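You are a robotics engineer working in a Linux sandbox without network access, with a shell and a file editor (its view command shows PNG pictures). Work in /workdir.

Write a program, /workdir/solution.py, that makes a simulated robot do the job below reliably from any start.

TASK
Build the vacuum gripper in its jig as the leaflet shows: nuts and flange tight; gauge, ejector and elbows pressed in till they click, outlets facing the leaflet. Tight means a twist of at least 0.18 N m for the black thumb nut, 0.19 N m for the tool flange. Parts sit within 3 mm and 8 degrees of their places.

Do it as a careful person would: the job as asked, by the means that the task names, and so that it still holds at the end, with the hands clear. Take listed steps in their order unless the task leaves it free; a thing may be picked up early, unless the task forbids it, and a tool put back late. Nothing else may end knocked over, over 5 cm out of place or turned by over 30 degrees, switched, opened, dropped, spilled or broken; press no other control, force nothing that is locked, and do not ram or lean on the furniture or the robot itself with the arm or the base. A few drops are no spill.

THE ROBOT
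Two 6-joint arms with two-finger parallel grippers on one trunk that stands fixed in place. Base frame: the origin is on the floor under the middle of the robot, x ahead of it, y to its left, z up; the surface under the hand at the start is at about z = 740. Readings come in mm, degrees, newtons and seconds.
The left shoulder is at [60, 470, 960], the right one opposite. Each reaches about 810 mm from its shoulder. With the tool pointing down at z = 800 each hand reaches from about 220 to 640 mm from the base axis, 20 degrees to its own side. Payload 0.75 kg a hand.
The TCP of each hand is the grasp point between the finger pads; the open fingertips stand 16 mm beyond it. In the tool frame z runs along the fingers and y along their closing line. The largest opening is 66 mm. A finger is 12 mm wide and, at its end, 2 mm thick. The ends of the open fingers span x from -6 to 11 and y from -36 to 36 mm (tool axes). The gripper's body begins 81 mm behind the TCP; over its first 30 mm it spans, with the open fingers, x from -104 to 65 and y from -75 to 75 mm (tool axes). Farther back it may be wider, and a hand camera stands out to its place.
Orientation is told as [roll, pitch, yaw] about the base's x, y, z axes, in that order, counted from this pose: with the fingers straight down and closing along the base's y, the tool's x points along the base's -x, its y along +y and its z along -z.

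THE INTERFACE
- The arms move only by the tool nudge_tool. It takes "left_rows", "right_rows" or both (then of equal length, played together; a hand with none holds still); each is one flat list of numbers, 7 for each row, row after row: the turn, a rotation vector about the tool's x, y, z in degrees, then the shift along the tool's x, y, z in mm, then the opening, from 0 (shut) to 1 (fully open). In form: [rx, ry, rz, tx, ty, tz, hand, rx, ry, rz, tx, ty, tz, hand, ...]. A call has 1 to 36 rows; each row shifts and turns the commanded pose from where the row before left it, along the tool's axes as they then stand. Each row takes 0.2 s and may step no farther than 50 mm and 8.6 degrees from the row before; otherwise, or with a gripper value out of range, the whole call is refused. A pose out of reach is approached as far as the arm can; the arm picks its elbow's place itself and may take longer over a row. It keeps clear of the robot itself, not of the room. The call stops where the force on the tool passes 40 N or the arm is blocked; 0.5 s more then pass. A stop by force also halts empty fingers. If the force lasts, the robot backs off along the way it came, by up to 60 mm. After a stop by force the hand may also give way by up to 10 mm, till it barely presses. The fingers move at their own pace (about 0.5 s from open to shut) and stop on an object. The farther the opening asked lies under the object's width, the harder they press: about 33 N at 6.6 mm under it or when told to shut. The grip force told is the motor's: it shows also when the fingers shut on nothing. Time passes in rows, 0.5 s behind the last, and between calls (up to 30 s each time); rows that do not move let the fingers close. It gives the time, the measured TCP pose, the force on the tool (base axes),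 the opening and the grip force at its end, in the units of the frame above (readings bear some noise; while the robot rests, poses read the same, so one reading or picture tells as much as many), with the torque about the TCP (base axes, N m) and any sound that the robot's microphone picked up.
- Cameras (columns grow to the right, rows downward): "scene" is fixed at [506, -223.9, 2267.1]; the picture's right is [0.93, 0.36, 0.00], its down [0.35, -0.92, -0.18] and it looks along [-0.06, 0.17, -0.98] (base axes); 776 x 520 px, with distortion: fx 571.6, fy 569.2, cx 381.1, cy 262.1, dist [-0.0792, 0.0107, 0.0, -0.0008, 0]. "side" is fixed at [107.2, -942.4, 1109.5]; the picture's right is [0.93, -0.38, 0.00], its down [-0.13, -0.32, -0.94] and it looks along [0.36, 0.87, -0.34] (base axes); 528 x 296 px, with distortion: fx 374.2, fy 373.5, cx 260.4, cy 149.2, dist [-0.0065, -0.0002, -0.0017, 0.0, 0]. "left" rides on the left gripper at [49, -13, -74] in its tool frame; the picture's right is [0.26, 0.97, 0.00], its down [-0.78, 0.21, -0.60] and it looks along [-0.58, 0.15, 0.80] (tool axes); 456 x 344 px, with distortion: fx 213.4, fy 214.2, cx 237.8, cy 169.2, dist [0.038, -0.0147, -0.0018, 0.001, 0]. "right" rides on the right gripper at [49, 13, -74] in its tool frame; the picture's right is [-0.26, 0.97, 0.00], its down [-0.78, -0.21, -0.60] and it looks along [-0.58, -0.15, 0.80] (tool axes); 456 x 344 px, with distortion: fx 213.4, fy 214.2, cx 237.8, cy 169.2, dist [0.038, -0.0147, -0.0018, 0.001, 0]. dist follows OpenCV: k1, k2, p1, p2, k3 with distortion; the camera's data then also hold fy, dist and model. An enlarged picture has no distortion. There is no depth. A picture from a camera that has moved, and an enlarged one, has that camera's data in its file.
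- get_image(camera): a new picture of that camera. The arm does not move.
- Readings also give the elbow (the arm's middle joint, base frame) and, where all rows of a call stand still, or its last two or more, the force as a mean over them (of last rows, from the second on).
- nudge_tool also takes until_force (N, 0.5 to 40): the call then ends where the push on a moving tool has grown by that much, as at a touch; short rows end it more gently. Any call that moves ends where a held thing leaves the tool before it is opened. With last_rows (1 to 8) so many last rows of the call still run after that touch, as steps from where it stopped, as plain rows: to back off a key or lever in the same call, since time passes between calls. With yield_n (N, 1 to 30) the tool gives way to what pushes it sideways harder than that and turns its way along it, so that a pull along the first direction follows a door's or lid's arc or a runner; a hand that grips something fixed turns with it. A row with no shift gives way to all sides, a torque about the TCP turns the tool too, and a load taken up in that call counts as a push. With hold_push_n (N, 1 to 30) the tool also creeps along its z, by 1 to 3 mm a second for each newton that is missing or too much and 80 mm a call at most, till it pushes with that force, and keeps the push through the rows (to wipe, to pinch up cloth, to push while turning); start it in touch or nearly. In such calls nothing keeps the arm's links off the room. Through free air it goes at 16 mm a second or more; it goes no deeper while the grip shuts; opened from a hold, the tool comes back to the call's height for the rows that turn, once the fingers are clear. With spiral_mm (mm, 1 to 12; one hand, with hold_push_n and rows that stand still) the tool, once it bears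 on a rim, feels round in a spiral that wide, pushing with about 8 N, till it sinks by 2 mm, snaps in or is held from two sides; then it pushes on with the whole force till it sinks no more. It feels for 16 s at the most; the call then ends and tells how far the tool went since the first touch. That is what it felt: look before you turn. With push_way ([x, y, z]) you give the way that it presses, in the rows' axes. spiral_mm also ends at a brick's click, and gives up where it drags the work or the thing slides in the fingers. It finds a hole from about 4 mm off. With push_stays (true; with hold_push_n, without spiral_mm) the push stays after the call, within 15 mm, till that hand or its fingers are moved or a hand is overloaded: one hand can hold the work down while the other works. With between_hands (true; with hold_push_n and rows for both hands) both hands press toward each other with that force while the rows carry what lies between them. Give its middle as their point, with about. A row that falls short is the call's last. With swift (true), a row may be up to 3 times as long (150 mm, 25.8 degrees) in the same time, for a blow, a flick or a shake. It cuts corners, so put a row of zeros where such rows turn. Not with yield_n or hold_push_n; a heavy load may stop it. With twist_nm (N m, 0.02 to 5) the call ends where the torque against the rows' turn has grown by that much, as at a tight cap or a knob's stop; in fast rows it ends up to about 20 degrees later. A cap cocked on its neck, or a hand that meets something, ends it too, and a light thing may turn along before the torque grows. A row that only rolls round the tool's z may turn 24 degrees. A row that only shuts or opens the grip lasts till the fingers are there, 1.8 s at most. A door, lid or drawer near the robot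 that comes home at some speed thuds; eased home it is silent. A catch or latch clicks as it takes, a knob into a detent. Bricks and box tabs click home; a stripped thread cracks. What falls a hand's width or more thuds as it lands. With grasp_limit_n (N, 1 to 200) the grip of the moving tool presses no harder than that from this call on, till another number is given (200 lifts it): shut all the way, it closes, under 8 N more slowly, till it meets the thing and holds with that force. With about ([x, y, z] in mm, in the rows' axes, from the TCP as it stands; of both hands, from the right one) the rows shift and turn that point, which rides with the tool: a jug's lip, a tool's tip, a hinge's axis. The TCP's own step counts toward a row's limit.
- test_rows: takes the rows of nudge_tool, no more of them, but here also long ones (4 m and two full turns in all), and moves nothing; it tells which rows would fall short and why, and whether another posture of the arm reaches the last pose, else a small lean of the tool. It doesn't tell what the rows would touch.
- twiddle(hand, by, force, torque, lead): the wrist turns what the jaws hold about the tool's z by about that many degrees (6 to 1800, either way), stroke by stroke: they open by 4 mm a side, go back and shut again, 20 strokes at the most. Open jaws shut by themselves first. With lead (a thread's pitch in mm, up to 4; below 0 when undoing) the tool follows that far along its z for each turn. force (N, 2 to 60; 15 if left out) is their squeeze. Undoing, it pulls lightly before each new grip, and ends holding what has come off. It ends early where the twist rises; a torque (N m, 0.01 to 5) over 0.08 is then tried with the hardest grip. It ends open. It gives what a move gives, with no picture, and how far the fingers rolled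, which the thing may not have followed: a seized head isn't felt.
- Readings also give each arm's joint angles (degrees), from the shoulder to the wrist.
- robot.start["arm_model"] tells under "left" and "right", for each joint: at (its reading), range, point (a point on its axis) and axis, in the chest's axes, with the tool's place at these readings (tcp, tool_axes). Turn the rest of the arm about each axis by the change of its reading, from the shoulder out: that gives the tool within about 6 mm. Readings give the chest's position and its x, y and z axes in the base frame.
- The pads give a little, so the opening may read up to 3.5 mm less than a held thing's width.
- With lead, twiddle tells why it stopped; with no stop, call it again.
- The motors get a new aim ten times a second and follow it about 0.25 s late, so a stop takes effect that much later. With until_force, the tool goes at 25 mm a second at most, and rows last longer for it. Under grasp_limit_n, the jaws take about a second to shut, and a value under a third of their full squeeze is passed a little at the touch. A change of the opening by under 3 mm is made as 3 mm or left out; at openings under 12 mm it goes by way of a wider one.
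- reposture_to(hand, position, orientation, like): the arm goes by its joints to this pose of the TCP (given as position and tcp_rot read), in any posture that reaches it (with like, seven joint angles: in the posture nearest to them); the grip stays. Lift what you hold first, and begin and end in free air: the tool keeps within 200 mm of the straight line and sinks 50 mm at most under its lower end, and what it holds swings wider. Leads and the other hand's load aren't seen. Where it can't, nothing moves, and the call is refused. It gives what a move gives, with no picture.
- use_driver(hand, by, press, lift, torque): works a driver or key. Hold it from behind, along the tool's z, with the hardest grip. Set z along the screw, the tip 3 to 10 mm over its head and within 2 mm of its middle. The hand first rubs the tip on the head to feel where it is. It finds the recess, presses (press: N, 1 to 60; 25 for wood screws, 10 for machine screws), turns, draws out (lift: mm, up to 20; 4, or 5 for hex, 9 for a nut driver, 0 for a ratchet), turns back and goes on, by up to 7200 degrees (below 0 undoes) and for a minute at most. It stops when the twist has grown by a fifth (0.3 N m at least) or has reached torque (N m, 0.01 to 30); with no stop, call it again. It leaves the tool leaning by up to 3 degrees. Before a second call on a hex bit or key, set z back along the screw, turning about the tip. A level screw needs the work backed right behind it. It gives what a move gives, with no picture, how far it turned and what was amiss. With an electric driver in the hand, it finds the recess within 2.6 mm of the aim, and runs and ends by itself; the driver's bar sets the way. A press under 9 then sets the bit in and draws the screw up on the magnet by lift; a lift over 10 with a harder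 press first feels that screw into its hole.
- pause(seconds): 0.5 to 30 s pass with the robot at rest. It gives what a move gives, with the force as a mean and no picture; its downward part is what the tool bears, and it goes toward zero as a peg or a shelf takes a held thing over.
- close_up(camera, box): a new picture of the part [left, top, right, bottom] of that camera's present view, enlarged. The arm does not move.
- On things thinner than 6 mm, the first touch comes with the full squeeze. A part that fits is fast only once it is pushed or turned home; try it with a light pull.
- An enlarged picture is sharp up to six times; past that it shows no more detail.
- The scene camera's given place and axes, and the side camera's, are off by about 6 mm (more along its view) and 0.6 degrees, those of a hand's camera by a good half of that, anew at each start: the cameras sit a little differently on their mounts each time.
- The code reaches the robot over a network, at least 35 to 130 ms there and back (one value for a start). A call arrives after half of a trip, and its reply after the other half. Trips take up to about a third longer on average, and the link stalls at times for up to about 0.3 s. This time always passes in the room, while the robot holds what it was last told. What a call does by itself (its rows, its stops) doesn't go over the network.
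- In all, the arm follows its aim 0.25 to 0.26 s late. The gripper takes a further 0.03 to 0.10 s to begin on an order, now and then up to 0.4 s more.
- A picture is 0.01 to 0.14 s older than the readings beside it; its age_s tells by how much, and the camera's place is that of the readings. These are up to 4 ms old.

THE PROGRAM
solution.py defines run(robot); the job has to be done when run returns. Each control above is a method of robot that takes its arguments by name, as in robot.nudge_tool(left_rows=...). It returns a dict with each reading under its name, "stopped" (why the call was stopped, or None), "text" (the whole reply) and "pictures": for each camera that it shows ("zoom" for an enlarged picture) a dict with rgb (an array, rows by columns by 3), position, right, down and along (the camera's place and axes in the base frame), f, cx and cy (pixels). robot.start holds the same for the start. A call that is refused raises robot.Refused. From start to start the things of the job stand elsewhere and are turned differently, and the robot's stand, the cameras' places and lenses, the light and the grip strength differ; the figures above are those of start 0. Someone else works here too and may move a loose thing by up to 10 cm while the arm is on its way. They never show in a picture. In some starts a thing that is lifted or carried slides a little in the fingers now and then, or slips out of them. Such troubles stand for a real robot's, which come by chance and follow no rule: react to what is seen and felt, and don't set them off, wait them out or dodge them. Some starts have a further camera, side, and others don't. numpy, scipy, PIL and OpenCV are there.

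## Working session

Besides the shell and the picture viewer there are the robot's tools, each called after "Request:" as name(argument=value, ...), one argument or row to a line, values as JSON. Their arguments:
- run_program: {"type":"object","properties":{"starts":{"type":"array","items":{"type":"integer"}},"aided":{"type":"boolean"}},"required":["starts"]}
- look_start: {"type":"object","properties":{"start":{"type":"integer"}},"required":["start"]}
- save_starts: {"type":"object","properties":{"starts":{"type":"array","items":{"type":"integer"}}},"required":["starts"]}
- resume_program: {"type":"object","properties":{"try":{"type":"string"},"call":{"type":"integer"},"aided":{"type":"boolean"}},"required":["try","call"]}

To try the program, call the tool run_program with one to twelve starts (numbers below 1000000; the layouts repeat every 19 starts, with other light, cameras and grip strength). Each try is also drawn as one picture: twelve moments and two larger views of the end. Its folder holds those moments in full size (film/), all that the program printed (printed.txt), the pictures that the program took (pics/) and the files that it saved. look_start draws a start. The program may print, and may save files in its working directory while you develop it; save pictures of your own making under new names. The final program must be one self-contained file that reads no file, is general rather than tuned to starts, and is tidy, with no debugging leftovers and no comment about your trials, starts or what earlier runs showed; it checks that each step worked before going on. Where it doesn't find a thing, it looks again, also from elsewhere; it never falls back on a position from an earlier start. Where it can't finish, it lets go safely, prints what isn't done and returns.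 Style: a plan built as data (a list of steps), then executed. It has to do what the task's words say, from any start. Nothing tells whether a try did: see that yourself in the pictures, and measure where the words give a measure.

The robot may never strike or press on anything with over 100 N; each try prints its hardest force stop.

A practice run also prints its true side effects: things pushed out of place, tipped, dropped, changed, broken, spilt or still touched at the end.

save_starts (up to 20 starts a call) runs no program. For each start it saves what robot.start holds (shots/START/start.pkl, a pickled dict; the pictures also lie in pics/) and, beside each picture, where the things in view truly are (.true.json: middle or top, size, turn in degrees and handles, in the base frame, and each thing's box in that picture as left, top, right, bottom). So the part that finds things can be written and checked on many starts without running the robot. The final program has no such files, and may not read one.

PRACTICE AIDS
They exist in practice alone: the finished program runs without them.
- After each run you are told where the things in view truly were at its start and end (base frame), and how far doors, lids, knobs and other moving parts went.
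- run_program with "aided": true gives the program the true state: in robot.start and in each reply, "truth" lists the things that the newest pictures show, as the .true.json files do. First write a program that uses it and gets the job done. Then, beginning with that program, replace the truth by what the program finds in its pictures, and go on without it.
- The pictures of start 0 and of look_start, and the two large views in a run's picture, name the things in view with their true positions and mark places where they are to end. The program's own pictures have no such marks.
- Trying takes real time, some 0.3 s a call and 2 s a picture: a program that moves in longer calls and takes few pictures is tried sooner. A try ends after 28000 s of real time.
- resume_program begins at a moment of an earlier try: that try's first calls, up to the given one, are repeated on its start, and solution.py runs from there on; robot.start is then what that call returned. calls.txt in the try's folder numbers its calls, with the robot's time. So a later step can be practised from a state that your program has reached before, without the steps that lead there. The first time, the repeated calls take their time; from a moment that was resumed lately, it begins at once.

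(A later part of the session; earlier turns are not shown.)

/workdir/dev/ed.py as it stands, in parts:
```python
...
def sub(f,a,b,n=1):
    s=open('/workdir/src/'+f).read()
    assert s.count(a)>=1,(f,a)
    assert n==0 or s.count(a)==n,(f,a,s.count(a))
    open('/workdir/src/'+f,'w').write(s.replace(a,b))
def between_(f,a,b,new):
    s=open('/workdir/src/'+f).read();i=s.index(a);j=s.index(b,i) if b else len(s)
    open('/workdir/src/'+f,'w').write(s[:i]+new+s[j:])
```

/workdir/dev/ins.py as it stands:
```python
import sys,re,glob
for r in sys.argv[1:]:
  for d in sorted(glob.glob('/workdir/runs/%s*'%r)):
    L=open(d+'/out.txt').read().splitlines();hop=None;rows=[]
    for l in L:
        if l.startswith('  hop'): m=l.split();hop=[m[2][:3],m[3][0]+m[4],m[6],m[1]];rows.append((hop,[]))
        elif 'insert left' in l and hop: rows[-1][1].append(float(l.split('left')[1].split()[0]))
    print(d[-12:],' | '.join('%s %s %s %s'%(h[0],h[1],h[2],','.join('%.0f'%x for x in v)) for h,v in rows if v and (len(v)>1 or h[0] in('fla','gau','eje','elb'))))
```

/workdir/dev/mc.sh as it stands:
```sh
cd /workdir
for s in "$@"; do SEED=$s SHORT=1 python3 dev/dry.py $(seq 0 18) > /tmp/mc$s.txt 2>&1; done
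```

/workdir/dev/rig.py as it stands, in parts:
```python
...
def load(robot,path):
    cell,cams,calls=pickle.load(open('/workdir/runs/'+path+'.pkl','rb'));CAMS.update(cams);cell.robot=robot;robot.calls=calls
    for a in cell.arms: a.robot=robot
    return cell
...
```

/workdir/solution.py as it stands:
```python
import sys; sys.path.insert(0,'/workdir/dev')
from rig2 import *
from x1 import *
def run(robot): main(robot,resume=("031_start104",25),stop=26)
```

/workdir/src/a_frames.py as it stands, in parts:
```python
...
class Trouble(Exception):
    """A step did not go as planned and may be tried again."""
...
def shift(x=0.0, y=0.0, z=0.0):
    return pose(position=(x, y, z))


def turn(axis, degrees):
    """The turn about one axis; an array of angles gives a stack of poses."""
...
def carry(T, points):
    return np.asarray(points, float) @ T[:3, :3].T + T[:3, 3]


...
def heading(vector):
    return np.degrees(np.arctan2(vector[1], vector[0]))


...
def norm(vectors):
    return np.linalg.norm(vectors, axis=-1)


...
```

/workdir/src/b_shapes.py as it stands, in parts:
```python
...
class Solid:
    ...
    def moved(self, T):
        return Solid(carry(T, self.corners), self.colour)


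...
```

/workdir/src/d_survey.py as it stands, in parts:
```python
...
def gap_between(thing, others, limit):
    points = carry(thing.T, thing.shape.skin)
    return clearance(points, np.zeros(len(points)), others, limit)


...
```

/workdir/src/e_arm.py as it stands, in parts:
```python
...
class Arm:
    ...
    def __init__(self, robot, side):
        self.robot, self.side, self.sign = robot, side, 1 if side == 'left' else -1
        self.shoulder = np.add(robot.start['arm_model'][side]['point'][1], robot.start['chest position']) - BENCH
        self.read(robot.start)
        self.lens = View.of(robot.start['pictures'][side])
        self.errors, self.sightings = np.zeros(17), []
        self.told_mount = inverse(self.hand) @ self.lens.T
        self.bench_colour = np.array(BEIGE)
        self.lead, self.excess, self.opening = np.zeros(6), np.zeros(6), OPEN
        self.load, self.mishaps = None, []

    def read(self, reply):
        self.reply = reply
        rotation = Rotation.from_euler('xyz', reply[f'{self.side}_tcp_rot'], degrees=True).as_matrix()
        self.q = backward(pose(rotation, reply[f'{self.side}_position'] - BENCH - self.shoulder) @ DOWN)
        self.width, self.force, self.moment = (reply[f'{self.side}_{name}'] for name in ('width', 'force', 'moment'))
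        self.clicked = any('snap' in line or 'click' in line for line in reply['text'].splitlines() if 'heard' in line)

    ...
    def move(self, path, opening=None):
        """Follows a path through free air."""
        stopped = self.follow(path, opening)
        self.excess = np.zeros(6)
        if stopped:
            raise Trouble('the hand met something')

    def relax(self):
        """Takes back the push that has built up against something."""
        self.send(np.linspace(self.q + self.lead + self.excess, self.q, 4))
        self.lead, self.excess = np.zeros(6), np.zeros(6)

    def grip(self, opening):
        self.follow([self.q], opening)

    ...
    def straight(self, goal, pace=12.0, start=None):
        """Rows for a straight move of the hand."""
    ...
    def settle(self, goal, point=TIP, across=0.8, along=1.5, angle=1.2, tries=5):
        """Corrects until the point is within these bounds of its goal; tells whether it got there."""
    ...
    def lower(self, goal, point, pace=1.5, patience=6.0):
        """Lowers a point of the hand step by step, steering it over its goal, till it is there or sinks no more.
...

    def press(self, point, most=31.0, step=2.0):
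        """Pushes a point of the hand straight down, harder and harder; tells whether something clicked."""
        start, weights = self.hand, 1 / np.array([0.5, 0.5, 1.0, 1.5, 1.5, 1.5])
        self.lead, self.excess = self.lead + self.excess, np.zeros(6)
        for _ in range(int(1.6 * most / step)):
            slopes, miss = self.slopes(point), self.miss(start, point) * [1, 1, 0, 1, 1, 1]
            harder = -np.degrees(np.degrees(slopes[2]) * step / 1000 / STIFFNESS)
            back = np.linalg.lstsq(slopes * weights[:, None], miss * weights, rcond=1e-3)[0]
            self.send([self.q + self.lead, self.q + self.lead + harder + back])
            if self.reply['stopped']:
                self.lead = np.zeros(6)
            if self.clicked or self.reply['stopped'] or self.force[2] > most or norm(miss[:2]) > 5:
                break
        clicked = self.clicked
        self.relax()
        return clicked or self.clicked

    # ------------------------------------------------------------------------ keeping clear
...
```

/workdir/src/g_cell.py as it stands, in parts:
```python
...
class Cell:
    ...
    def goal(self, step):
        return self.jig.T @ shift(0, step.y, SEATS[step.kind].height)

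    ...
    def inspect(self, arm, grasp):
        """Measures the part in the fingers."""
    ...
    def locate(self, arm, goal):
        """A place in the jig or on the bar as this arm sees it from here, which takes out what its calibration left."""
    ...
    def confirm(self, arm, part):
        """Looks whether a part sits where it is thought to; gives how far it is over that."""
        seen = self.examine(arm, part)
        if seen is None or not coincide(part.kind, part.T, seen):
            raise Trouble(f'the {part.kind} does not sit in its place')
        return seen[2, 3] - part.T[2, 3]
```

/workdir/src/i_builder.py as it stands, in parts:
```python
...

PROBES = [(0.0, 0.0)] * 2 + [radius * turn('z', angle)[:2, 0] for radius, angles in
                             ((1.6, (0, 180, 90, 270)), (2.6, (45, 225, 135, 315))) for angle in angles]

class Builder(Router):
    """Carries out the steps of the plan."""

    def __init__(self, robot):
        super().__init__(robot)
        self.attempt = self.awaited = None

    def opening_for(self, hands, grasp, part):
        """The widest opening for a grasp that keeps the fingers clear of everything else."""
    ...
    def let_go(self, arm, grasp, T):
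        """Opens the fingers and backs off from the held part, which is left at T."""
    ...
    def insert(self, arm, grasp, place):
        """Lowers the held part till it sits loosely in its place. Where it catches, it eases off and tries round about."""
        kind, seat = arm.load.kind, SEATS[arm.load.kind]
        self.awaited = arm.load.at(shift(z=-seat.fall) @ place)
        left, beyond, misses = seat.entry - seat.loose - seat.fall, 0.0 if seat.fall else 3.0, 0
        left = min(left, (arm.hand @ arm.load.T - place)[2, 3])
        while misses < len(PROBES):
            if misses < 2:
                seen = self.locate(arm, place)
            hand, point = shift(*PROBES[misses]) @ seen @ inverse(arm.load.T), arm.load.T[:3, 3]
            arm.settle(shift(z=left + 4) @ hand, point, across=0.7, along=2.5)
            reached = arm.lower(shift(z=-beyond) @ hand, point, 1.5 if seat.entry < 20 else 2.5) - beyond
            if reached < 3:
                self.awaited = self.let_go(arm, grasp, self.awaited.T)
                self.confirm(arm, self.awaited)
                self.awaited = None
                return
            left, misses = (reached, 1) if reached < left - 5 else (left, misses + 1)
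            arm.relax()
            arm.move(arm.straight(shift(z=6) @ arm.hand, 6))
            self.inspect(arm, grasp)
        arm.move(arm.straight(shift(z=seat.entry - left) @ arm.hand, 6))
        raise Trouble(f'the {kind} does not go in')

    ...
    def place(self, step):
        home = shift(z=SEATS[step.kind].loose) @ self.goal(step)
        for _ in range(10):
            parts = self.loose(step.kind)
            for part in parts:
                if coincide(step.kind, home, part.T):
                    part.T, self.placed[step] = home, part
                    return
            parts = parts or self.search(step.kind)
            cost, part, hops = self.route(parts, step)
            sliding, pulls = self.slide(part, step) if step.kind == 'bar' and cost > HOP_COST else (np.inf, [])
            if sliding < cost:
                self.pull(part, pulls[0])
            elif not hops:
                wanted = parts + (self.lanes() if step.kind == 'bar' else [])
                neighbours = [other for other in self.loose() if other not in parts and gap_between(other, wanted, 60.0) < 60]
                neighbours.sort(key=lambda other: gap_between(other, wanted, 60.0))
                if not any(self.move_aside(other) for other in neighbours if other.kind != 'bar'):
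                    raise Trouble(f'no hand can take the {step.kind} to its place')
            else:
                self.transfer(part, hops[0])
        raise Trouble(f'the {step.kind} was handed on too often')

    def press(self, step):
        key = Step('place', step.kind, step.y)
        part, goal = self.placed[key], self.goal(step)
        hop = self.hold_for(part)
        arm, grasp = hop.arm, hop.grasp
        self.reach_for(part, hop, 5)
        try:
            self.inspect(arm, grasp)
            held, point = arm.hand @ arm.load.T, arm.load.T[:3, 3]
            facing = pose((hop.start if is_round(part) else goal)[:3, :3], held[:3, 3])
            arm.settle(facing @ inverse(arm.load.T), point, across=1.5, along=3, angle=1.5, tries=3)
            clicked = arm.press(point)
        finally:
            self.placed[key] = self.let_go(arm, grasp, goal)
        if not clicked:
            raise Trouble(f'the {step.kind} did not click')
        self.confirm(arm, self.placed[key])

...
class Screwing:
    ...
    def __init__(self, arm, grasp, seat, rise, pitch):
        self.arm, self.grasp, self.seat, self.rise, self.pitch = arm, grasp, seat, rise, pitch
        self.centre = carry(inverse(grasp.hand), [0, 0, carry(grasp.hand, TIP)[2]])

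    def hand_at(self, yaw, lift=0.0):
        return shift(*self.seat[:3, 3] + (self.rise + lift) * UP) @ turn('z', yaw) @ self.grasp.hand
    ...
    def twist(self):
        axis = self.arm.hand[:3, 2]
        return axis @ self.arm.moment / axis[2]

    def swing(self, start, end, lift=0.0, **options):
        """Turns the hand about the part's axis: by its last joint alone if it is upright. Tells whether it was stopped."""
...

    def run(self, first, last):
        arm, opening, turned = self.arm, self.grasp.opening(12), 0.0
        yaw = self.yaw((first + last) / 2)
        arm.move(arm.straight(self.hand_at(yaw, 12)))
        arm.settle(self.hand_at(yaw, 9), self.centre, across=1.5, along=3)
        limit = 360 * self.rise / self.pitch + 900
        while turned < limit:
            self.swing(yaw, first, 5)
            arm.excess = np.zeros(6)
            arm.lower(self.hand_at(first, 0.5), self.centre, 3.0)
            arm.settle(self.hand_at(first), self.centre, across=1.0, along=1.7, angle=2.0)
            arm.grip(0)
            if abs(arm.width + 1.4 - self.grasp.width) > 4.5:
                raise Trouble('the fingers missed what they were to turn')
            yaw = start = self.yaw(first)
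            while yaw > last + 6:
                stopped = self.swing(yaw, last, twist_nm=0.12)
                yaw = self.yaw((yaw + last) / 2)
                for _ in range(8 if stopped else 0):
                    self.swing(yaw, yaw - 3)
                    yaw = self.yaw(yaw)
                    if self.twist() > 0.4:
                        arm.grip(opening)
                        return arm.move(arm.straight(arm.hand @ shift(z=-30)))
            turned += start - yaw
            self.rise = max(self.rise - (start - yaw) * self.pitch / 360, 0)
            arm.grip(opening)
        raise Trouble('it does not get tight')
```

```bash
cd /workdir; cat /tmp/s.py; cat dev/rig2.py; cat dev/stub.sh; cat dev/build.py
```

```text
import numpy as np,itertools
norm=lambda v:np.linalg.norm(v,axis=-1)
SPOTS=np.array(list(itertools.product(np.arange(-4,4.1,.4),repeat=2)))
def mk(a,b,sx,sy,c):
    def f(catches):
        odds=(1+norm(SPOTS)**2/a)**-3
        for k in catches:
            off=SPOTS-k[:2];odds=odds*(1-b*np.exp(-norm(off/(sx,sy))**2))
            if c and k[2]<max(x[2] for x in catches)-.6: odds=odds*(.1+np.exp(-(norm(off)/c)**4))
        return SPOTS[odds.argmax()]
    return f
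OLD=[np.zeros(2)]*2+[r*np.array([np.cos(t),np.sin(t)]) for r,A in((1.6,(0,180,90,270)),(2.6,(45,225,135,315))) for t in np.radians(A)]
def sim(f,sd):
    r=np.random.default_rng(0);N=[]
    for _ in range(600):
        c=r.normal(0,sd,2);L=[]
        for n in range(1,31):
            p=f(L)+r.normal(0,[.7,.4]);d=p-c
            if norm(d/(1.7,.7))<1 and r.random()<.85: break
            L.append(np.r_[p+r.normal([.6,0],[.6,.2]),10.7-np.clip((2-norm(d/(1.2,1)))*1.2,0,1.2)+r.normal(0,.15)])
        N.append(n)
    N=np.array(N);return '%.1f >10:%.3f >20:%.3f'%(N.mean(),(N>10).mean(),(N>20).mean())
print('old',[sim(lambda L:OLD[len(L)%10],s) for s in(.9,1.6)])
for p in((6,.6,1.8,.8,2.2),(6,.6,1.8,.8,0),(6,.8,2,1,2.2),(12,.7,2,1,2.2),(12,.8,2.2,1.2,2.4),(12,.8,2.2,1.2,0),(20,.7,2.2,1,2.4)): print(p,[sim(mk(*p),s) for s in(.9,1.6)])
import os
os.environ['OMP_NUM_THREADS']=os.environ['OPENBLAS_NUM_THREADS']='1'
"""dev harness: logs, overlays, checkpoints."""
import dv, traceback, os, functools
from dv import *
LOG=open('out.txt','w');SHEET=[];RB=[None];VERB=set()
def log(*a): print(*a,file=LOG,flush=True)
class Proxy:
    def __init__(s,robot): s._r=robot;s.start=robot.start;s.Refused=robot.Refused;s.calls=0;s.t=0;s.tr=[];RB[0]=s
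    def __getattr__(s,n):
        f=getattr(s._r,n)
        def g(**k):
            r=f(**k);s.calls+=1;s.t=r.get('t',s.t);s.last=r
            extra=[l for l in r['text'].splitlines() if not l.startswith(('t:','left_','right_','chest','left joints','right joints','stops so far'))] if n not in('get_image','close_up') else []
            if extra: log('    [%d %s]'%(s.calls,n),' | '.join(extra)[:200])
            return r
        return g
def pic(im,txt):
    os.makedirs('ov',exist_ok=True);cv2.imwrite('ov/%d.jpg'%len(SHEET),label(im,'%d %s'%(len(SHEET),txt))[...,::-1]);SHEET.append(0)
_track=dv.track;REC=[True];LAST=[]
def rtrack(views,thing,others,*a,**k):
    f=_track(views,thing,others,*a,**k)
    if REC[0]:
        t=thing.at(f.T);c=a[1][:3,3] if thing.kind=='work' else thing.middle;d=to_twist(shift(*-c)@f.T@inverse(thing.T)@shift(*c))
        log('    #%d %s %s %.2f n%d'%(len(SHEET),sys._getframe(1).f_code.co_name,thing.kind,f.share,f.count),d.round(1))
        pic(show(views[0],[t],others),'%s %.2f'%(thing.kind,f.share))
        if 'views' in VERB or f.share<.55: pickle.dump((views[0].rgb,{k:v for k,v in views[0].__dict__.items() if k not in('rgb','tones')},(thing.kind,thing.T),[(o.kind,o.T) for o in others],a,k),open('ov/%d.pkl'%(len(SHEET)-1),'wb'))
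    return f
dv.track=rtrack
def wrap_(cls,name,before=None,after=None,quiet=False):
    f=getattr(cls,name)
    @functools.wraps(f)
    def g(s,*a,**k):
        if before: before(s,*a,**k)
        old=REC[0];REC[0]=old and not quiet
        try: r=f(s,*a,**k)
        finally: REC[0]=old
        if after: after(s,r,*a,**k)
        return r
    setattr(cls,name,g)
wrap_(Cell,'search',after=lambda s,r,k:log('  search',k,r[0].middle,tilt(r[0].T)),quiet=True)
_st=dv.stitch
def rst(tiles):
    v=_st(tiles)
    if len(tiles)==1: pickle.dump((cv2.imencode('.jpg',v.rgb,[1,97])[1],v.eye),open('hscan%d.pkl'%RB[0].calls,'wb'))
    return v
dv.stitch=rst
def lean(h): return round(180-tilt(h))
def fm(a): return 'F%s M%s w%.1f'%(np.array(a.force),np.array(a.moment),a.width)
def surveyed(s,r): log('  survey c%d'%RB[0].calls,' '.join('%s(%d,%d%s)'%(t.kind[:3],*t.middle[:2],'/%d'%tilt(t.T) if tilt(t.T)>3 else '') for t in s.besides(*s.placed.values())))
wrap_(Cell,'survey',after=surveyed,quiet=True)
_scan=dv.scan
def rscan(robot):
    v=_scan(robot);pickle.dump((cv2.imencode('.jpg',v.rgb,[1,97])[1],v.eye),open('scan%d.pkl'%RB[0].calls,'wb'));return v
dv.scan=rscan
wrap_(Cell,'calibrate',after=lambda s,r,a:log('  cal',a.side,len(a.sightings),a.errors.round(1),'res %.1f'%abs(a.residuals).max()),quiet=True)
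wrap_(Builder,'transfer',before=lambda s,p,h:log('  hop c%d %s %s g%d lean %d/%d from %s to %s yaw %d'%(RB[0].calls,p.kind,h.arm.side,GRASPS[p.kind].index(h.grasp),lean(h.start@h.grasp.hand),lean(h.end@h.grasp.hand),h.start[:3,3].round(),h.end[:3,3].round(),heading(h.end[:,0]))))
wrap_(Builder,'pull',before=lambda s,p,h:log('  pull',h.arm.side,lean(h.start@h.grasp.hand),h.start[:3,3].round(),h.end[:3,3].round()))
wrap_(Cell,'inspect',after=lambda s,r,a,g:log('    held',to_twist(g.hand@a.load.T).round(1),'w%.1f'%a.width))
def lowered(a,r,goal,pt,*x):
    if sys._getframe(2).f_code.co_name!='run' or 'screw' in VERB: log('    lower c%d n%d %s left %.1f'%(RB[0].calls,RB[0].calls-a.c0,sys._getframe(2).f_code.co_name,r),a.miss(goal,pt).round(1),fm(a))
wrap_(Arm,'lower',before=lambda a,*x:setattr(a,'c0',RB[0].calls),after=lowered)
def sent(a,r,cmds,**k):
    RB[0].tr.append((RB[0].calls,a.side,sys._getframe(2).f_code.co_name,sys._getframe(3).f_code.co_name,np.array(cmds[-1])-cmds[0],a.q,a.hand,a.hand@a.load.T if a.load else None,np.r_[a.force,a.moment],a.width))
wrap_(Arm,'send',after=sent)
wrap_(Arm,'press',before=lambda a,*x:setattr(a,'c0',RB[0].calls),after=lambda a,r,*x:log('    press c%d n%d'%(RB[0].calls,RB[0].calls-a.c0),r,'Fz',[round(t[8][2]) for t in RB[0].tr if t[0]>a.c0]))
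def swung(s,r,start,end,*a,**k):
    if k: s.__dict__.setdefault('lg',[]).append('%d%s:%.2f'%(start-s.yaw(end),'s' if r else '',s.twist()))
    elif abs(start-end-3)<1e-6: s.__dict__.setdefault('lg',[]).append('%.2f'%s.twist())
    if 'screw' in VERB: log('      swing %d>%d'%(start,end),s.arm.miss(s.hand_at(s.yaw(end)),s.centre).round(1),fm(s.arm))
wrap_(Screwing,'swing',after=swung)
_srun=Screwing.run
def srun(s,first,last):
    try: return _srun(s,first,last)
    finally: log('    screw',s.arm.side,lean(s.grasp.hand),first-last,'total %d'%sum(int(x.split(':')[0].strip('s')) for x in s.__dict__.get('lg',[]) if ':' in x),' '.join(s.__dict__.get('lg',[])))
Screwing.run=srun
def save(b,name):
    rb=b.robot;b.robot=None
    for a in b.arms: a.robot=None
    pickle.dump((b,rb.calls),open(name+'.pkl','wb'));b.robot=rb
    for a in b.arms: a.robot=rb
PRE={};_perform=dv.perform;STOP=[None];T0=time.time()
class Halt(Exception): pass
def rperform(b,step):
    i=PLAN.index(step);pickle.dump(RB[0].tr,open('trace.pkl','wb'));save(b,'ck%d'%i)
    if i==STOP[0]: raise Halt
    if i in PRE: PRE[i](b)
    log('STEP %d %s  call %d t %.0f real %.0f cpu %.0f'%(i,step,RB[0].calls,RB[0].t,time.time()-T0,time.process_time()));return _perform(b,step)
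dv.perform=rperform
def rprint(*a):
    e=sys.exc_info()[2];where=[f.name for f in traceback.extract_tb(e) if 'src' in f.filename][-3:] if e else ''
    print(*a);log('!!!',*a,where,'call',RB[0].calls)
dv.print=rprint
def main(robot,resume=None,stop=None,fix=None):
    robot=Proxy(robot);STOP[0]=stop
    try:
        if resume:
            b,robot.calls=pickle.load(open('/workdir/runs/%s/ck%d.pkl'%resume,'rb'));b.robot=robot
            for a in b.arms: a.robot=robot
            robot.start=pickle.load(open('/workdir/runs/%s/start.pkl'%resume[0],'rb'))
        else: b=Builder(robot)
        pickle.dump(robot.start,open('start.pkl','wb'))
        if fix: fix(b)
        work(b,PLAN[resume[1] if resume else 0:])
    except Halt: pass
    except Exception: log(traceback.format_exc());print('EXC')
    pickle.dump(robot.tr,open('trace.pkl','wb'));log('END call %d t %.0f real %.0f'%(robot.calls,robot.t,time.time()-T0))
#!/bin/bash
# usage: stub.sh 'args of main'
cat > /workdir/solution.py <<F
import sys; sys.path.insert(0,'/workdir/dev')
from rig2 import *
$2
def run(robot): main(robot$1)
F
import glob
s='\n\n'.join(open(f).read().strip('\n')+'\n' for f in sorted(glob.glob('/workdir/src/*.py')))
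open('/workdir/solution.py','w').write(s);print(len(s.splitlines()),'lines')
```

```bash
cd /workdir; cat src/f_planner.py; cat dev/dry.py
```

```text
# ---------------------------------------------------------------------------- grasps and regrasps

@dataclass(eq=False)
class Grasp:
    """The hand's pose in a part's frame, the part's width between the fingers and a cost for a poor hold."""
    hand: np.ndarray
    width: float
    cost: float = 0.0

    def opening(self, spare):
        return min(self.width + spare, OPEN)


def fan(centre, way, width, depth, leans, cost=0.0, rolls=(0,), frame=np.eye(4)):
    """Grasps from above that lean about a closing line, level or rolled, and whose fingertips pass the centre by depth."""
    lines = frame @ shift(*centre) @ turn('z', way) @ turn('x', rolls)
    return [Grasp(line @ turn('y', lean) @ DOWN @ shift(*[0, 0, depth] - TIP), width, cost) for line in lines for lean in leans]


def both_ways(centre, way, *rest):
    return fan(centre, way, *rest) + fan(centre, way + 180, *rest)


def from_the_sides(x, z, way, width, depth, cost, rolls=(0,)):
    """Grasps of a fitting that lies on either side."""
    return [grasp for side in (-1, 1)
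            for grasp in both_ways((x, side * z, 0), way, width, depth, LEANS[:9], cost, rolls, turn('x', side * 90))]


def across_the_bar(y, cost):
    """Grasps across the bar: square on, or askew to reach farther or keep off a neighbour."""
    leans = LEANS[:7] + (-40, 40)
    return both_ways((0, y, 10), 90, 40, 3, leans, cost) + both_ways((0, y, 12.5), 90, 42, 3, leans, cost + 0.7, (-12, 12))


LEANS = (0, -12, 12, -22, 22, -33, 33, -45, 45, -56, 56)
SIDEWAYS = [side * lean for lean in (32, 40, 48, 56, 70, 80, 90, 100, 112, 124, 135) for side in (-1, 1)]
UPENDING = (-135, -124, -90, -70, 70, 90, 124, 135)
GRASPS = {
    'plunger': [grasp for way in range(0, 90, 15) for grasp in fan((0, 0, 72), way, 10, 3, LEANS)],
    'spring': fan((0, 0, 18), 0, 20.6, 3, LEANS + UPENDING[2:6]),
    'nut': fan((-2, 0, 8.5), 0, 27.5, 2, LEANS[:1]) + fan((0, 0, 9), 0, 27.5, 2, LEANS[1:]) + fan((0, 0, 7), 0, 27.5, 1, UPENDING),
    'flange': fan((-2, 0, 45), 0, 50, 3, LEANS[:1]) + fan((0, 0, 46), 0, 50, 3, LEANS[1:]) + fan((0, 0, 26), 0, 26, 3, UPENDING),
    'gauge': fan((0, 0, 36), 0, 40, 3, LEANS + UPENDING),
    'ejector': (both_ways((0, 0, 28), 0, 20, 4, LEANS + UPENDING) + both_ways((11, 0, 28), 90, 58, 3, SIDEWAYS, 0.3)
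                + from_the_sides(-13, 26, 0, 28, 3, 0.3) + from_the_sides(13, 26, 0, 28, 3, 0.3)
                + from_the_sides(29, 28, 0, 14, 3, 0.8, (0, -15, 15))),
    'elbow': (both_ways((0, 0, 27), 0, 18, 3, LEANS) + both_ways((8.5, 0, 29), 90, 35, 2, SIDEWAYS, 0.3)
              + from_the_sides(17, 29, 0, 15, 3, 0.6, (0, -15, 15)) + from_the_sides(0, 15, 90, 18, 2.5, 0.5, (0, -20, 20))
              + from_the_sides(0, 19, 0, 38, 2, 1.0)),
    'bar': across_the_bar(0, 0.0) + across_the_bar(-18, 1.0) + across_the_bar(18, 1.0),
}


def feasible(kind, grasps):
    """The grasps in which the open gripper is clear of the part itself."""
    part = Thing(kind, SHAPES[kind], np.eye(4))
    return [grasp for grasp in grasps if clearance(*Arm.balls([grasp.hand], grasp.opening(7)), [part]) > 1]


GRASPS = {kind: feasible(kind, grasps) for kind, grasps in GRASPS.items()}
END_GRASPS = feasible('bar', [grasp for y in (-160, -112, -67, 67, 112, 160) for grasp in across_the_bar(y, 0.0)])
HOVER, HOP_COST = 55.0, 2.5


@dataclass
class Hop:
    """One carry: an arm takes the part, as it is at start, by a grasp and sets it down at end."""
    arm: Arm
    grasp: Grasp
    start: np.ndarray
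    end: np.ndarray
    last: bool


def on_the_bar(T):
    return T[..., 2, 3] > 60


def approach(hand, rise):
    """Poses of the hand on its way down, in along its fingers and up."""
    ways = (0, 0), (0, 12), (0, 30), (0, HOVER), (30, HOVER), (65, HOVER), (15, 0), (45, 0), (rise, 0)
    return np.array([shift(z=up) @ hand @ shift(z=-back) for up, back in ways])


class Stations:
    """The cost of holding a part at each of some places, for each of its like turns, each grasp and each arm.

    Collisions are only looked for where a route would use a hold.
    """

    def __init__(self, kind, places, arms, things, rise=45.0, costs=0.0, grasps=None):
        self.grasps, self.things, self.rise, self.arms = grasps or GRASPS[kind], things, rise, arms
        self.poses = np.array(places)[:, None] @ turn('z', np.arange(FOLDS[kind]) * 360 / FOLDS[kind])
        hands = self.poses[:, :, None] @ np.array([grasp.hand for grasp in self.grasps])
        self.costs = np.full(hands.shape[:3] + (len(arms),), np.inf)
        self.checked = np.zeros(hands.shape[:3], bool)
        slopes = hands[..., 2, :3]
        usable = (slopes[..., 2] < -0.54) & (abs(slopes[..., 1]) < 0.45) & (slopes @ TIP + hands[..., 2, 3] > 3)
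        lean = np.degrees(np.arccos(np.clip(-slopes[..., 2], -1, 1)))
        gaze = np.degrees(np.arccos(np.clip(slopes @ [0.5, 0.0, -0.86], -1, 1)))
        basic = 0.5 * (lean / 45) ** 2 + 6 * slopes[..., 1] ** 2 + (np.maximum(gaze - 55, 0) / 25) ** 2
        basic += np.reshape(costs, (-1, 1, 1)) + [grasp.cost for grasp in self.grasps]
        hands = hands[usable]
        for index, arm in enumerate(arms):
            strains = [strain(arm.joints_for(T)) for T in (hands, hands @ shift(z=-HOVER), shift(z=rise) @ hands)]
            tried = sum((norm(hands[:, :3, 3] - T[:3, 3]) < 40) & ((hands * T)[:, :3, :3].sum((1, 2)) > 2.85) for T in arm.mishaps)
            self.costs[..., index][usable] = basic[usable] + np.max(strains, 0) + tried
        self.least = self.costs.min(1)

    def confirm(self, place, grasp, side):
        """Tells whether the cheapest hold of this sort keeps its cost; gives the part's pose for it as well."""
        like = self.costs[place, :, grasp, side].argmin()
        entry, T = (place, like, grasp), self.poses[place, like]
        if self.checked[entry]:
            return True, T
        hands, opening = approach(T @ self.grasps[grasp].hand, self.rise), self.grasps[grasp].opening(7)
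        centres, radii = Arm.balls(hands, opening)
        gap = min(clearance(centres, radii, self.things, 14.0), 3 * (centres[:, 2] - radii).min())
        gaps = np.array([min(gap, 4 + arm.body_room(arm.joints_for(hands), opening)) for arm in self.arms])
        extra = np.where(gaps < 1.5, np.inf, 3 * (1 - gaps / 14) ** 3)
        self.checked[entry], self.costs[entry] = True, self.costs[entry] + extra
        self.least[place] = self.costs[place].min(0)
        return extra[side] == 0, T


def cheapest_route(start, goal, relays, aside):
    """The cheapest list of (stations, place, grasp, arm), two for each carry, with its cost."""
    holding = start.least[0]
    trail = [(holding, None)]
    for hop in range(5 if relays else 0):
        arriving = (relays.least + holding).reshape(len(relays.least), -1)
        arriving[on_the_bar(relays.poses[:, 0]) & aside & (hop == 0)] = np.inf
        leaving = relays.least + arriving.min(1)[:, None, None] + HOP_COST
        holding = leaving.min(0)
        trail.append((holding, (leaving.argmin(0), arriving.argmin(1))))
    totals = np.array([goal.least + holding for holding, _ in trail])
    totals[:int(aside)] = np.inf
    hops, place, *hold = np.unravel_index(totals.argmin(), totals.shape)
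    route = [(goal, place, *hold)]
    for _, (places, holds) in trail[hops:0:-1]:
        place = places[tuple(hold)]
        route.append((relays, place, *hold))
        hold = np.unravel_index(holds[place], holding.shape)
        route.append((relays, place, *hold))
    return [(start, 0, *hold)] + route[::-1], totals.min()


def find_route(start, goal, relays=None, aside=False):
    """The cheapest route that is free of collisions, as a list of hops, with its cost. If aside, it first goes to the bench."""
    while True:
        route, cost = cheapest_route(start, goal, relays, aside)
        if cost == np.inf:
            return [], cost
        results = [stations.confirm(*hold) for stations, *hold in route]
        if all(kept for kept, _ in results):
            return [Hop(start.arms[route[k][3]], start.grasps[route[k][2]], results[k][1], results[k + 1][1], k + 2 == len(route))
                    for k in range(0, len(route), 2)], cost


def cheapest_place(stations, side):
    """The best pose on the bench, if any, for a part that an arm holds in the stations' only grasp."""
    while stations:
        costs = np.where(on_the_bar(stations.poses[:, 0]), np.inf, stations.least[:, 0, side])
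        if costs.min() == np.inf:
            break
        kept, T = stations.confirm(costs.argmin(), 0, side)
        if kept:
            return T
    return None

import sys,os;sys.path.insert(0,'/workdir/dev')
os.environ['OMP_NUM_THREADS']=os.environ['OPENBLAS_NUM_THREADS']='1'
import dv,traceback
from off import *
W=pickle.load(open('/workdir/dev/worlds3.pkl','rb'))
SEED=int(os.environ.get('SEED',0))
class Fake:
    def __init__(s):
        s.start=pickle.load(open('/workdir/shots/0/start.pkl','rb'));s.calls=0;s.rows=0
        s.arms={k:Arm(s,k) for k in('left','right')};s.q={k:a.q for k,a in s.arms.items()};s.cmd={k:forward(a.q-SAG) for k,a in s.arms.items()};s.w={'left':66,'right':66};s.hold=0
    def nudge_tool(s,**k):
        s.calls+=1;r=dict(s.start);r['stopped']=None;r['text']='heard: snap'
        for side,a in s.arms.items():
            rows=np.reshape(k.get(side+'_rows',[]),(-1,7));s.rows+=len(rows)
            assert len(rows)<=36,len(rows)
            for row in rows:
                s.cmd[side]=s.cmd[side]@from_twist(np.r_[row[3:6],row[:3]]);c=backward(s.cmd[side])+SAG
                if c[2]<0: print('   !! OUT OF REACH');continue
                s.q[side]=np.clip(s.q[side],c-PLAY,c+PLAY);s.w[side]=row[6]*66 or s.hold
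            T=forward(s.q[side])@inverse(DOWN);r[side+'_position']=T[:3,3]+BENCH+a.shoulder;r[side+'_tcp_rot']=Rotation.from_matrix(T[:3,:3]).as_euler('xyz',degrees=True);r[side+'_width']=s.w[side]
        return r
def lean(h): return round(180-tilt(h))
class Dry(Builder):
    def measure(s,*a): pass
    def inspect(s,*a): pass
    def locate(s,arm,g): return g
    def confirm(s,*a): return 0
    def reach_for(s,part,hop,search):
        s.robot.hold=hop.grasp.width-1.4;s.note.append('%s%d%s'%(hop.arm.side[0].upper(),lean(hop.start@hop.grasp.hand),'t' if part.kind=='bar' and hop.grasp.width>41 else ''));super().reach_for(part,hop,search)
    def route(s,*a,**k):
        r=super().route(*a,**k);s.cost=r[0];return r
    def transfer(s,part,hop):
        s.note.append('[%s %.1f'%(part.kind[:2] if s.step.action=='make_room' or part.kind!=s.step.kind else '',s.cost));s.hops+=1;r=super().transfer(part,hop)
        s.note.append(('' if hop.last else '>%d,%d%s'%(*hop.end[:2,3],'P' if hop.end[2,3]>60 else ''))+']');return r
    def pull(s,bar,hop): s.note.append(' pull%d'%(hop.end-hop.start)[1,3]);super().pull(bar,hop)
def srun(s,first,last): B.note.append('%s%d/%d'%(s.arm.side[0].upper(),lean(s.grasp.hand),first-last))
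dv.Screwing.run=srun
for L in [int(a) for a in sys.argv[1:]]:
    t0=time.time();rb=Fake();B=Dry(rb);B.things=[Thing(k,SHAPES[k],T) for k,T in W[L][0]];B.jig=B.things[0];B.near_edge=W[L][1];B.hops=0;out=[]
    rnd=np.random.default_rng(SEED*100+L)
    if SEED:
        for a in B.arms: a.errors[:9]=rnd.normal(0,[.9,.5,.5,2.8,2.3,2.6,2,2,2])
        for t in B.things[3:]: t.T=shift(*rnd.normal(0,1,2))@t.T
    B.use(None)
    for step in PLAN[1:]:
        B.note=[];B.step=step;t1=time.time()
        try: getattr(B,step.action)(step)
        except Trouble as e:
            print(L,'TROUBLE',step,e,''.join(B.note),traceback.extract_tb(e.__traceback__)[-2].name);
            r_=B.robot;B.robot=None;B.__class__=Builder
            for a in B.arms: a.robot=None
            pickle.dump((B,step),open('/tmp/tr_%d_%d_%d.pkl'%(SEED,L,PLAN.index(step)),'wb'));B.robot=r_;B.__class__=Dry
            for a in B.arms: a.robot=r_
            for a in B.arms:
                if a.load: B.things.append(a.load);a.load=None
            if step.action=='place':
                p=B.loose(step.kind)[0];p.T=B.goal(step);B.placed[step]=p
        out.append((step.kind[:2] if step.action=='place' else step.action[0]+':')+''.join(B.note).replace('[ ','[')+('(%ds)'%(time.time()-t1) if time.time()-t1>15 else ''))
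    if os.environ.get('SHORT'): out=[o for o in out if o[:2] not in('pl','sp','nu','t:','p:')]
    print(L,'hops',B.hops,'calls',rb.calls,'cpu %.0f'%(time.time()-t0),' '.join(out),flush=True)
```

```bash
cd /workdir; python3 dev/ins.py 031; grep -h "press c" runs/031_start*/out.txt | cut -c1-200; grep -h "screw " runs/031_start*/out.txt | sed 's/\(total [0-9]*\).*\(.\{70\}\)$/\1 ... \2/'
```

```text
031_start100 
031_start103 
031_start104 plu lg44 0/0 8,5 | spr lg5 33/33 54,55,57,54,0 | fla rg8 45/45 2 | gau lg3 22/22 4 | eje rg47 34/56 2 | eje rg21 12/12 2 | elb lg28 34/56 13,13,14,14,13,14,14,14,4 | elb rg28 34/56 13,4 | elb rg10 0/0 4
031_start106 plu lg34 12/12 7,4 | spr lg7 45/45 54,-2
031_start108 
031_start111 spr lg2 12/12 52,-1 | fla rg3 22/22 3 | gau rg8 45/45 13,12,13,2 | eje rg47 34/56 -0 | eje rg19 0/0 2 | elb lg28 34/56 12,13,14,4 | elb rg28 34/56 3 | elb rg10 0/0 4
/031_start95 plu lg34 12/12 6,3 | spr lg0 0/0 36,-0 | spr lg0 0/0 35,37,-2 | bar lg4 22/22 21,22,22,21,3 | fla lg1 12/12 4 | gau rg8 45/45 3 | eje rg61 34/56 1 | elb lg28 34/56 13,13,4 | elb rg28 34/56 13,12,4 | elb rg10 0/0 4
/031_start97 spr lg0 0/0 51,52,56,0 | spr lg6 33/33 36,-0 | fla rg3 22/22 3 | gau rg8 45/45 2 | eje rg47 34/56 1 | eje rg19 0/0 0 | elb lg28 34/56 13,13,14,12,3 | elb rg28 34/56 3 | elb rg10 0/0 13,15,16,15,16,5
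    press c1432 n11 True Fz [1, 7, 9, 9, 12, 15, 13, 15, 17, 21, -3]
    press c1557 n11 True Fz [5, 8, 8, 8, 12, 14, 17, 19, 24, 24, 0]
    press c1772 n11 True Fz [4, 6, 11, 12, 10, 12, 16, 18, 20, 22, -2]
    press c1885 n12 True Fz [3, 5, 7, 10, 12, 13, 16, 17, 20, 21, 20, -2]
    press c1252 n11 True Fz [1, 8, 8, 10, 13, 12, 12, 14, 18, 19, 3]
    press c1392 n13 True Fz [3, 7, 10, 10, 13, 14, 15, 15, 18, 21, 22, 23, -2]
    press c1538 n13 True Fz [4, 6, 8, 13, 12, 15, 16, 17, 21, 21, 22, 24, -1]
    press c1670 n10 True Fz [9, 7, 10, 12, 13, 16, 15, 18, 21, -1]
    press c1312 n10 True Fz [4, 8, 10, 11, 10, 12, 13, 17, 19, -4]
    press c1430 n14 True Fz [5, 6, 8, 9, 11, 12, 16, 17, 17, 21, 22, 24, 24, 0]
    press c1527 n10 True Fz [8, 11, 12, 11, 14, 16, 17, 20, 22, -1]
    press c1675 n14 True Fz [7, 7, 10, 12, 12, 15, 15, 19, 20, 21, 23, 23, 25, 0]
    press c1363 n9 True Fz [5, 8, 10, 10, 14, 16, 19, 19, 0]
    press c1540 n15 True Fz [2, 6, 5, 6, 10, 14, 12, 16, 19, 19, 20, 20, 24, 23, 0]
    press c1705 n13 True Fz [5, 9, 10, 12, 14, 16, 19, 21, 21, 23, 24, 26, 0]
    press c1915 n18 True Fz [0, 1, 2, 3, 2, 4, 7, 10, 12, 14, 19, 18, 18, 21, 20, 22, 24, 1]
    screw left 22 125.0 total 2184 ... :0.07 61s:-0.25 0.18 0.31 0.27 0.35 0.34 0.24 0.16 0.20 11s:-0.19 0.57
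    screw left 0 325.0 total 2171 ... 0.13 325:0.10 325:0.09 324:0.12 324:0.10 325:0.08 224s:-0.29 0.35 0.40
    screw right 0 325.0 total 2183 ... 325:0.08 325:0.14 325:0.13 325:0.07 325:0.11 234s:-0.24 0.33 0.35 0.47
    screw left 0 325.0 total 2176 ...  325:0.08 325:0.12 325:0.12 325:0.13 324:0.15 324:0.06 228s:-0.30 0.46
    screw left 12 170.0 total 1421 ... 0.09 169:0.04 170:0.04 170:0.07 170:0.21 63s:-0.31 0.20 0.29 0.35 0.42
    screw left 12 175.0 total 2189 ... 9 174:0.14 175:0.14 175:0.19 174:0.16 175:0.16 174:0.16 93s:-0.28 0.43
    screw left 0 325.0 total 2172 ...  324:0.11 325:0.15 325:0.19 324:0.12 324:0.14 325:0.11 225s:-0.33 0.42
    screw right 0 325.0 total 2167 ... 324:0.14 324:0.12 324:0.11 325:0.15 324:0.12 222s:-0.24 0.32 0.34 0.43
    screw left 0 325.0 total 2181 ... 0.17 325:0.13 324:0.16 324:0.13 324:0.09 325:0.09 234s:-0.31 0.38 0.44
    screw left 0 325.0 total 1783 325:0.12 325:0.13 324:0.13 324:0.16 485s:-0.40 0.37 0.41
    screw left 12 185.0 total 2176 ...  185:0.13 185:0.14 184:0.13 185:0.13 184:0.14 184:0.13 148s:-0.28 0.41
    screw left 0 325.0 total 2167 ... 324:0.19 324:0.13 324:0.14 325:0.11 325:0.13 220s:-0.27 0.32 0.39 0.45
    screw right 0 325.0 total 2170 ... 0.11 325:0.11 325:0.10 325:0.12 325:0.15 325:0.12 221s:-0.26 0.33 0.41
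    screw left 0 325.0 total 2182 ... 0.19 325:0.08 324:0.11 324:0.17 324:0.16 325:0.12 235s:-0.21 0.39 0.53
    screw left 0 325.0 total 1784 325:0.10 325:0.15 325:0.18 325:0.18 484s:-0.31 0.34 0.45
    screw left 12 175.0 total 2168 ... 0.12 174:0.11 174:0.15 174:0.09 174:0.13 77s:-0.23 0.24 0.29 0.39 0.42
    screw left 0 325.0 total 3092 ... 08 0.06 0.09 0.12 0.08 189:0.09 324:0.16 325:0.12 483s:-0.32 0.40 0.47
    screw right 0 325.0 total 2173 ... .11 325:0.12 324:0.16 324:0.12 324:0.12 227s:-0.29 0.21 0.34 0.34 0.41
    screw left 0 325.0 total 2175 ... 0.17 325:0.18 325:0.13 325:0.16 325:0.08 325:0.18 226s:-0.27 0.31 0.41
    screw left 0 325.0 total 1803 325:0.15 325:0.16 325:0.13 324:0.12 504s:-0.40 0.39 0.41
```

```bash
cd /workdir; cat dev/ed.py; cat > /tmp/e1.py <<'E'
import sys;sys.path.insert(0,'/workdir/dev')
from ed import *
between_('i_builder','PROBES = [','class Builder','''PROBES = 24
SPOTS = np.array(list(itertools.product(np.arange(-4, 4.1, 0.4), repeat=2)))


def likeliest_spot(catches, closing):
    """How far a hole most likely is from where it was seen, after a part has caught at these offsets from there.

    The hole is hardly where the part caught, but near to where it caught lower than elsewhere. The part finds
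    the hole from farther off across the fingers' closing line, about which it can swing, than along that line.
    """
    odds = (1 + norm(SPOTS) ** 2 / 16) ** -3
    for catch in catches:
        off = carry(turn('z', -heading(closing)), np.c_[SPOTS - catch[:2], np.zeros(len(SPOTS))])
        odds *= 1 - 0.75 * np.exp(-norm(off / (1.1, 2.2, 1)) ** 2)
        if catch[2] < max(other[2] for other in catches) - 0.6:
            odds *= 0.1 + np.exp(-(norm(off) / 2.4) ** 4)
    return SPOTS[odds.argmax()]


''')
between_('i_builder','        left, beyond, misses =','    def transfer','''        left = min(seat.entry - seat.loose - seat.fall, (arm.hand @ arm.load.T - place)[2, 3])
        beyond, seen, catches = 0.0 if seat.fall else 3.0, self.locate(arm, place), []
        for each in self.arms:
            each.clicked = False
        for _ in range(PROBES):
            hand, point = shift(*likeliest_spot(catches, arm.hand[:, 1])) @ seen @ inverse(arm.load.T), arm.load.T[:3, 3]
            arm.settle(shift(z=left + 4) @ hand, point, across=0.7, along=2.5)
            if arm.lower(shift(z=-beyond) @ hand, point, 1.5 if seat.entry < 20 else 2.5) < beyond + 3:
                self.awaited = self.let_go(arm, grasp, self.awaited.T)
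                self.confirm(arm, self.awaited)
                self.awaited = None
                return
            catch = (arm.hand @ arm.load.T - seen)[:3, 3]
            catches = [other for other in catches if abs(other[2] - catch[2]) < 5] + [catch]
            left = max(other[2] for other in catches)
            arm.relax()
            arm.move(arm.straight(shift(z=5) @ arm.hand, 6))
            self.inspect(arm, grasp)
        arm.move(arm.straight(shift(z=seat.entry - left) @ arm.hand, 6))
        raise Trouble(f'the {kind} does not go in')

''')
sub('e_arm',"        self.read(robot.start)\n","        self.clicked = False\n        self.read(robot.start)\n")
sub('e_arm',"self.clicked = any(","self.clicked |= any(")
sub('e_arm','''most=31.0, step=2.0):
        """Pushes a point of the hand straight down, harder and harder; tells whether something clicked."""''','''most=34.0, step=2.0):
        """Pushes a point of the hand straight down, harder and harder, till something clicks."""''')
sub('e_arm','''        clicked = self.clicked
        self.relax()
        return clicked or self.clicked
''','''        self.relax()
''')
sub('i_builder',"            clicked = arm.press(point)\n","            arm.press(point)\n")
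sub('i_builder',"        if not clicked:\n","        if not any(each.clicked for each in self.arms):\n")
sub('i_builder',"""        home = shift(z=SEATS[step.kind].loose) @ self.goal(step)
        for _ in range(10):""","""        home, moved = shift(z=SEATS[step.kind].loose) @ self.goal(step), []
        for _ in range(10):""")
sub('i_builder',"""if other not in parts and gap_between(other, wanted, 60.0) < 60]""","""if other not in parts + moved and gap_between(other, wanted, 60.0) < 60]""")
sub('i_builder',"""                    raise Trouble(f'no hand can take the {step.kind} to its place')
""","""                    raise Trouble(f'no hand can take the {step.kind} to its place')
                moved.append(self.things[-1])
""")
between_('i_builder',"                stopped = self.swing(yaw, last, twist_nm=0.12)","            turned += start - yaw","""                stopped = self.swing(yaw, last, twist_nm=0.12)
                yaw = self.yaw((yaw + last) / 2)
                if not stopped:
                    self.running.append(self.twist())
                elif self.draw_tight(yaw):
                    arm.grip(opening)
                    return arm.move(arm.straight(arm.hand @ shift(z=-30)))
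                yaw = self.yaw(yaw)
""")
sub('i_builder',"""    def run(self, first, last):""",'''    def draw_tight(self, yaw):
        """Turns on by small steps; tells whether the twist got well over that of free running, or stayed over the twist asked."""
        for _ in range(8):
            self.swing(yaw, yaw - 3)
            yaw, gain = self.yaw(yaw), self.twist() - max(np.median(self.running), 0.11)
            self.firm += gain > 0.22
            if gain > 0.29 or self.firm > 12:
                return True
        return False

    def run(self, first, last):''')
sub('i_builder',"""carry(grasp.hand, TIP)[2]])
""","""carry(grasp.hand, TIP)[2]])
        self.running, self.firm = [0.12], 0
""")
sub('../dev/rig2',"RB[0].calls-a.c0),r,'Fz'","RB[0].calls-a.c0),a.clicked,'Fz'")
E
python3 /tmp/e1.py; git -C /workdir status 2>/dev/null | head -3; sed -n 1,110p src/i_builder.py | grep -n "catch" | head -3
```

```text
import re
def sub(f,a,b,n=1):
    s=open('/workdir/src/'+f).read()
    assert s.count(a)>=1,(f,a)
    assert n==0 or s.count(a)==n,(f,a,s.count(a))
    open('/workdir/src/'+f,'w').write(s.replace(a,b))
def between_(f,a,b,new):
    s=open('/workdir/src/'+f).read();i=s.index(a);j=s.index(b,i) if b else len(s)
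    open('/workdir/src/'+f,'w').write(s[:i]+new+s[j:])
65:        """Lowers the held part till it sits loosely in its place. Where it catches, it eases off and tries round about."""Traceback (most recent call last):
  File "/tmp/e1.py", line 3, in <module>
    between_('i_builder','PROBES = [','class Builder','''PROBES = 24
    ~~~~~~~~^^^^^^^^^^^^^^^^^^^^^^^^^^^^^^^^^^^^^^^^^^^^^^^^^^^^^^^^
    SPOTS = np.array(list(itertools.product(np.arange(-4, 4.1, 0.4), repeat=2)))
    ^^^^^^^^^^^^^^^^^^^^^^^^^^^^^^^^^^^^^^^^^^^^^^^^^^^^^^^^^^^^^^^^^^^^^^^^^^^^
    ...<16 lines>...
    
    
    ''')
    ^^^^
  File "/workdir/dev/ed.py", line 8, in between_
    s=open('/workdir/src/'+f).read();i=s.index(a);j=s.index(b,i) if b else len(s)
      ~~~~^^^^^^^^^^^^^^^^^^^
FileNotFoundError: [Errno 2] No such file or directory: '/workdir/src/i_builder'
```

```bash
cd /workdir; python3 - <<'E'
s=open('/workdir/dev/ed.py').read()
s=s.replace("def sub(f,a,b,n=1):\n","def sub(f,a,b,n=1):\n    f+='' if f.endswith('.py') else '.py'\n").replace("def between_(f,a,b,new):\n","def between_(f,a,b,new):\n    f+='' if f.endswith('.py') else '.py'\n")
open('/workdir/dev/ed.py','w').write(s)
E
python3 /tmp/e1.py; SHORT=1 SEED=2 python3 dev/dry.py 1 2>&1 | tail -5
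```

```text
1 hops 25 calls 859 cpu 61 m:[sp 3.9L12>422,225][el 11.9R8>634,-272] ba[1.1L33] fl[0.1R12] ga[0.2R22] ej[9.7R0>242,-33][6.3R34>419,-139P][0.0R0] el[5.1R10>259,-65][1.8L34](35s) el[5.4R10>622,-386][1.8R34] s:
```

```bash
cd /workdir; bash dev/stub.sh '' ''; cat solution.py; cp -r src /tmp/src_c8a
```

```text
import sys; sys.path.insert(0,'/workdir/dev')
from rig2 import *

def run(robot): main(robot)
```

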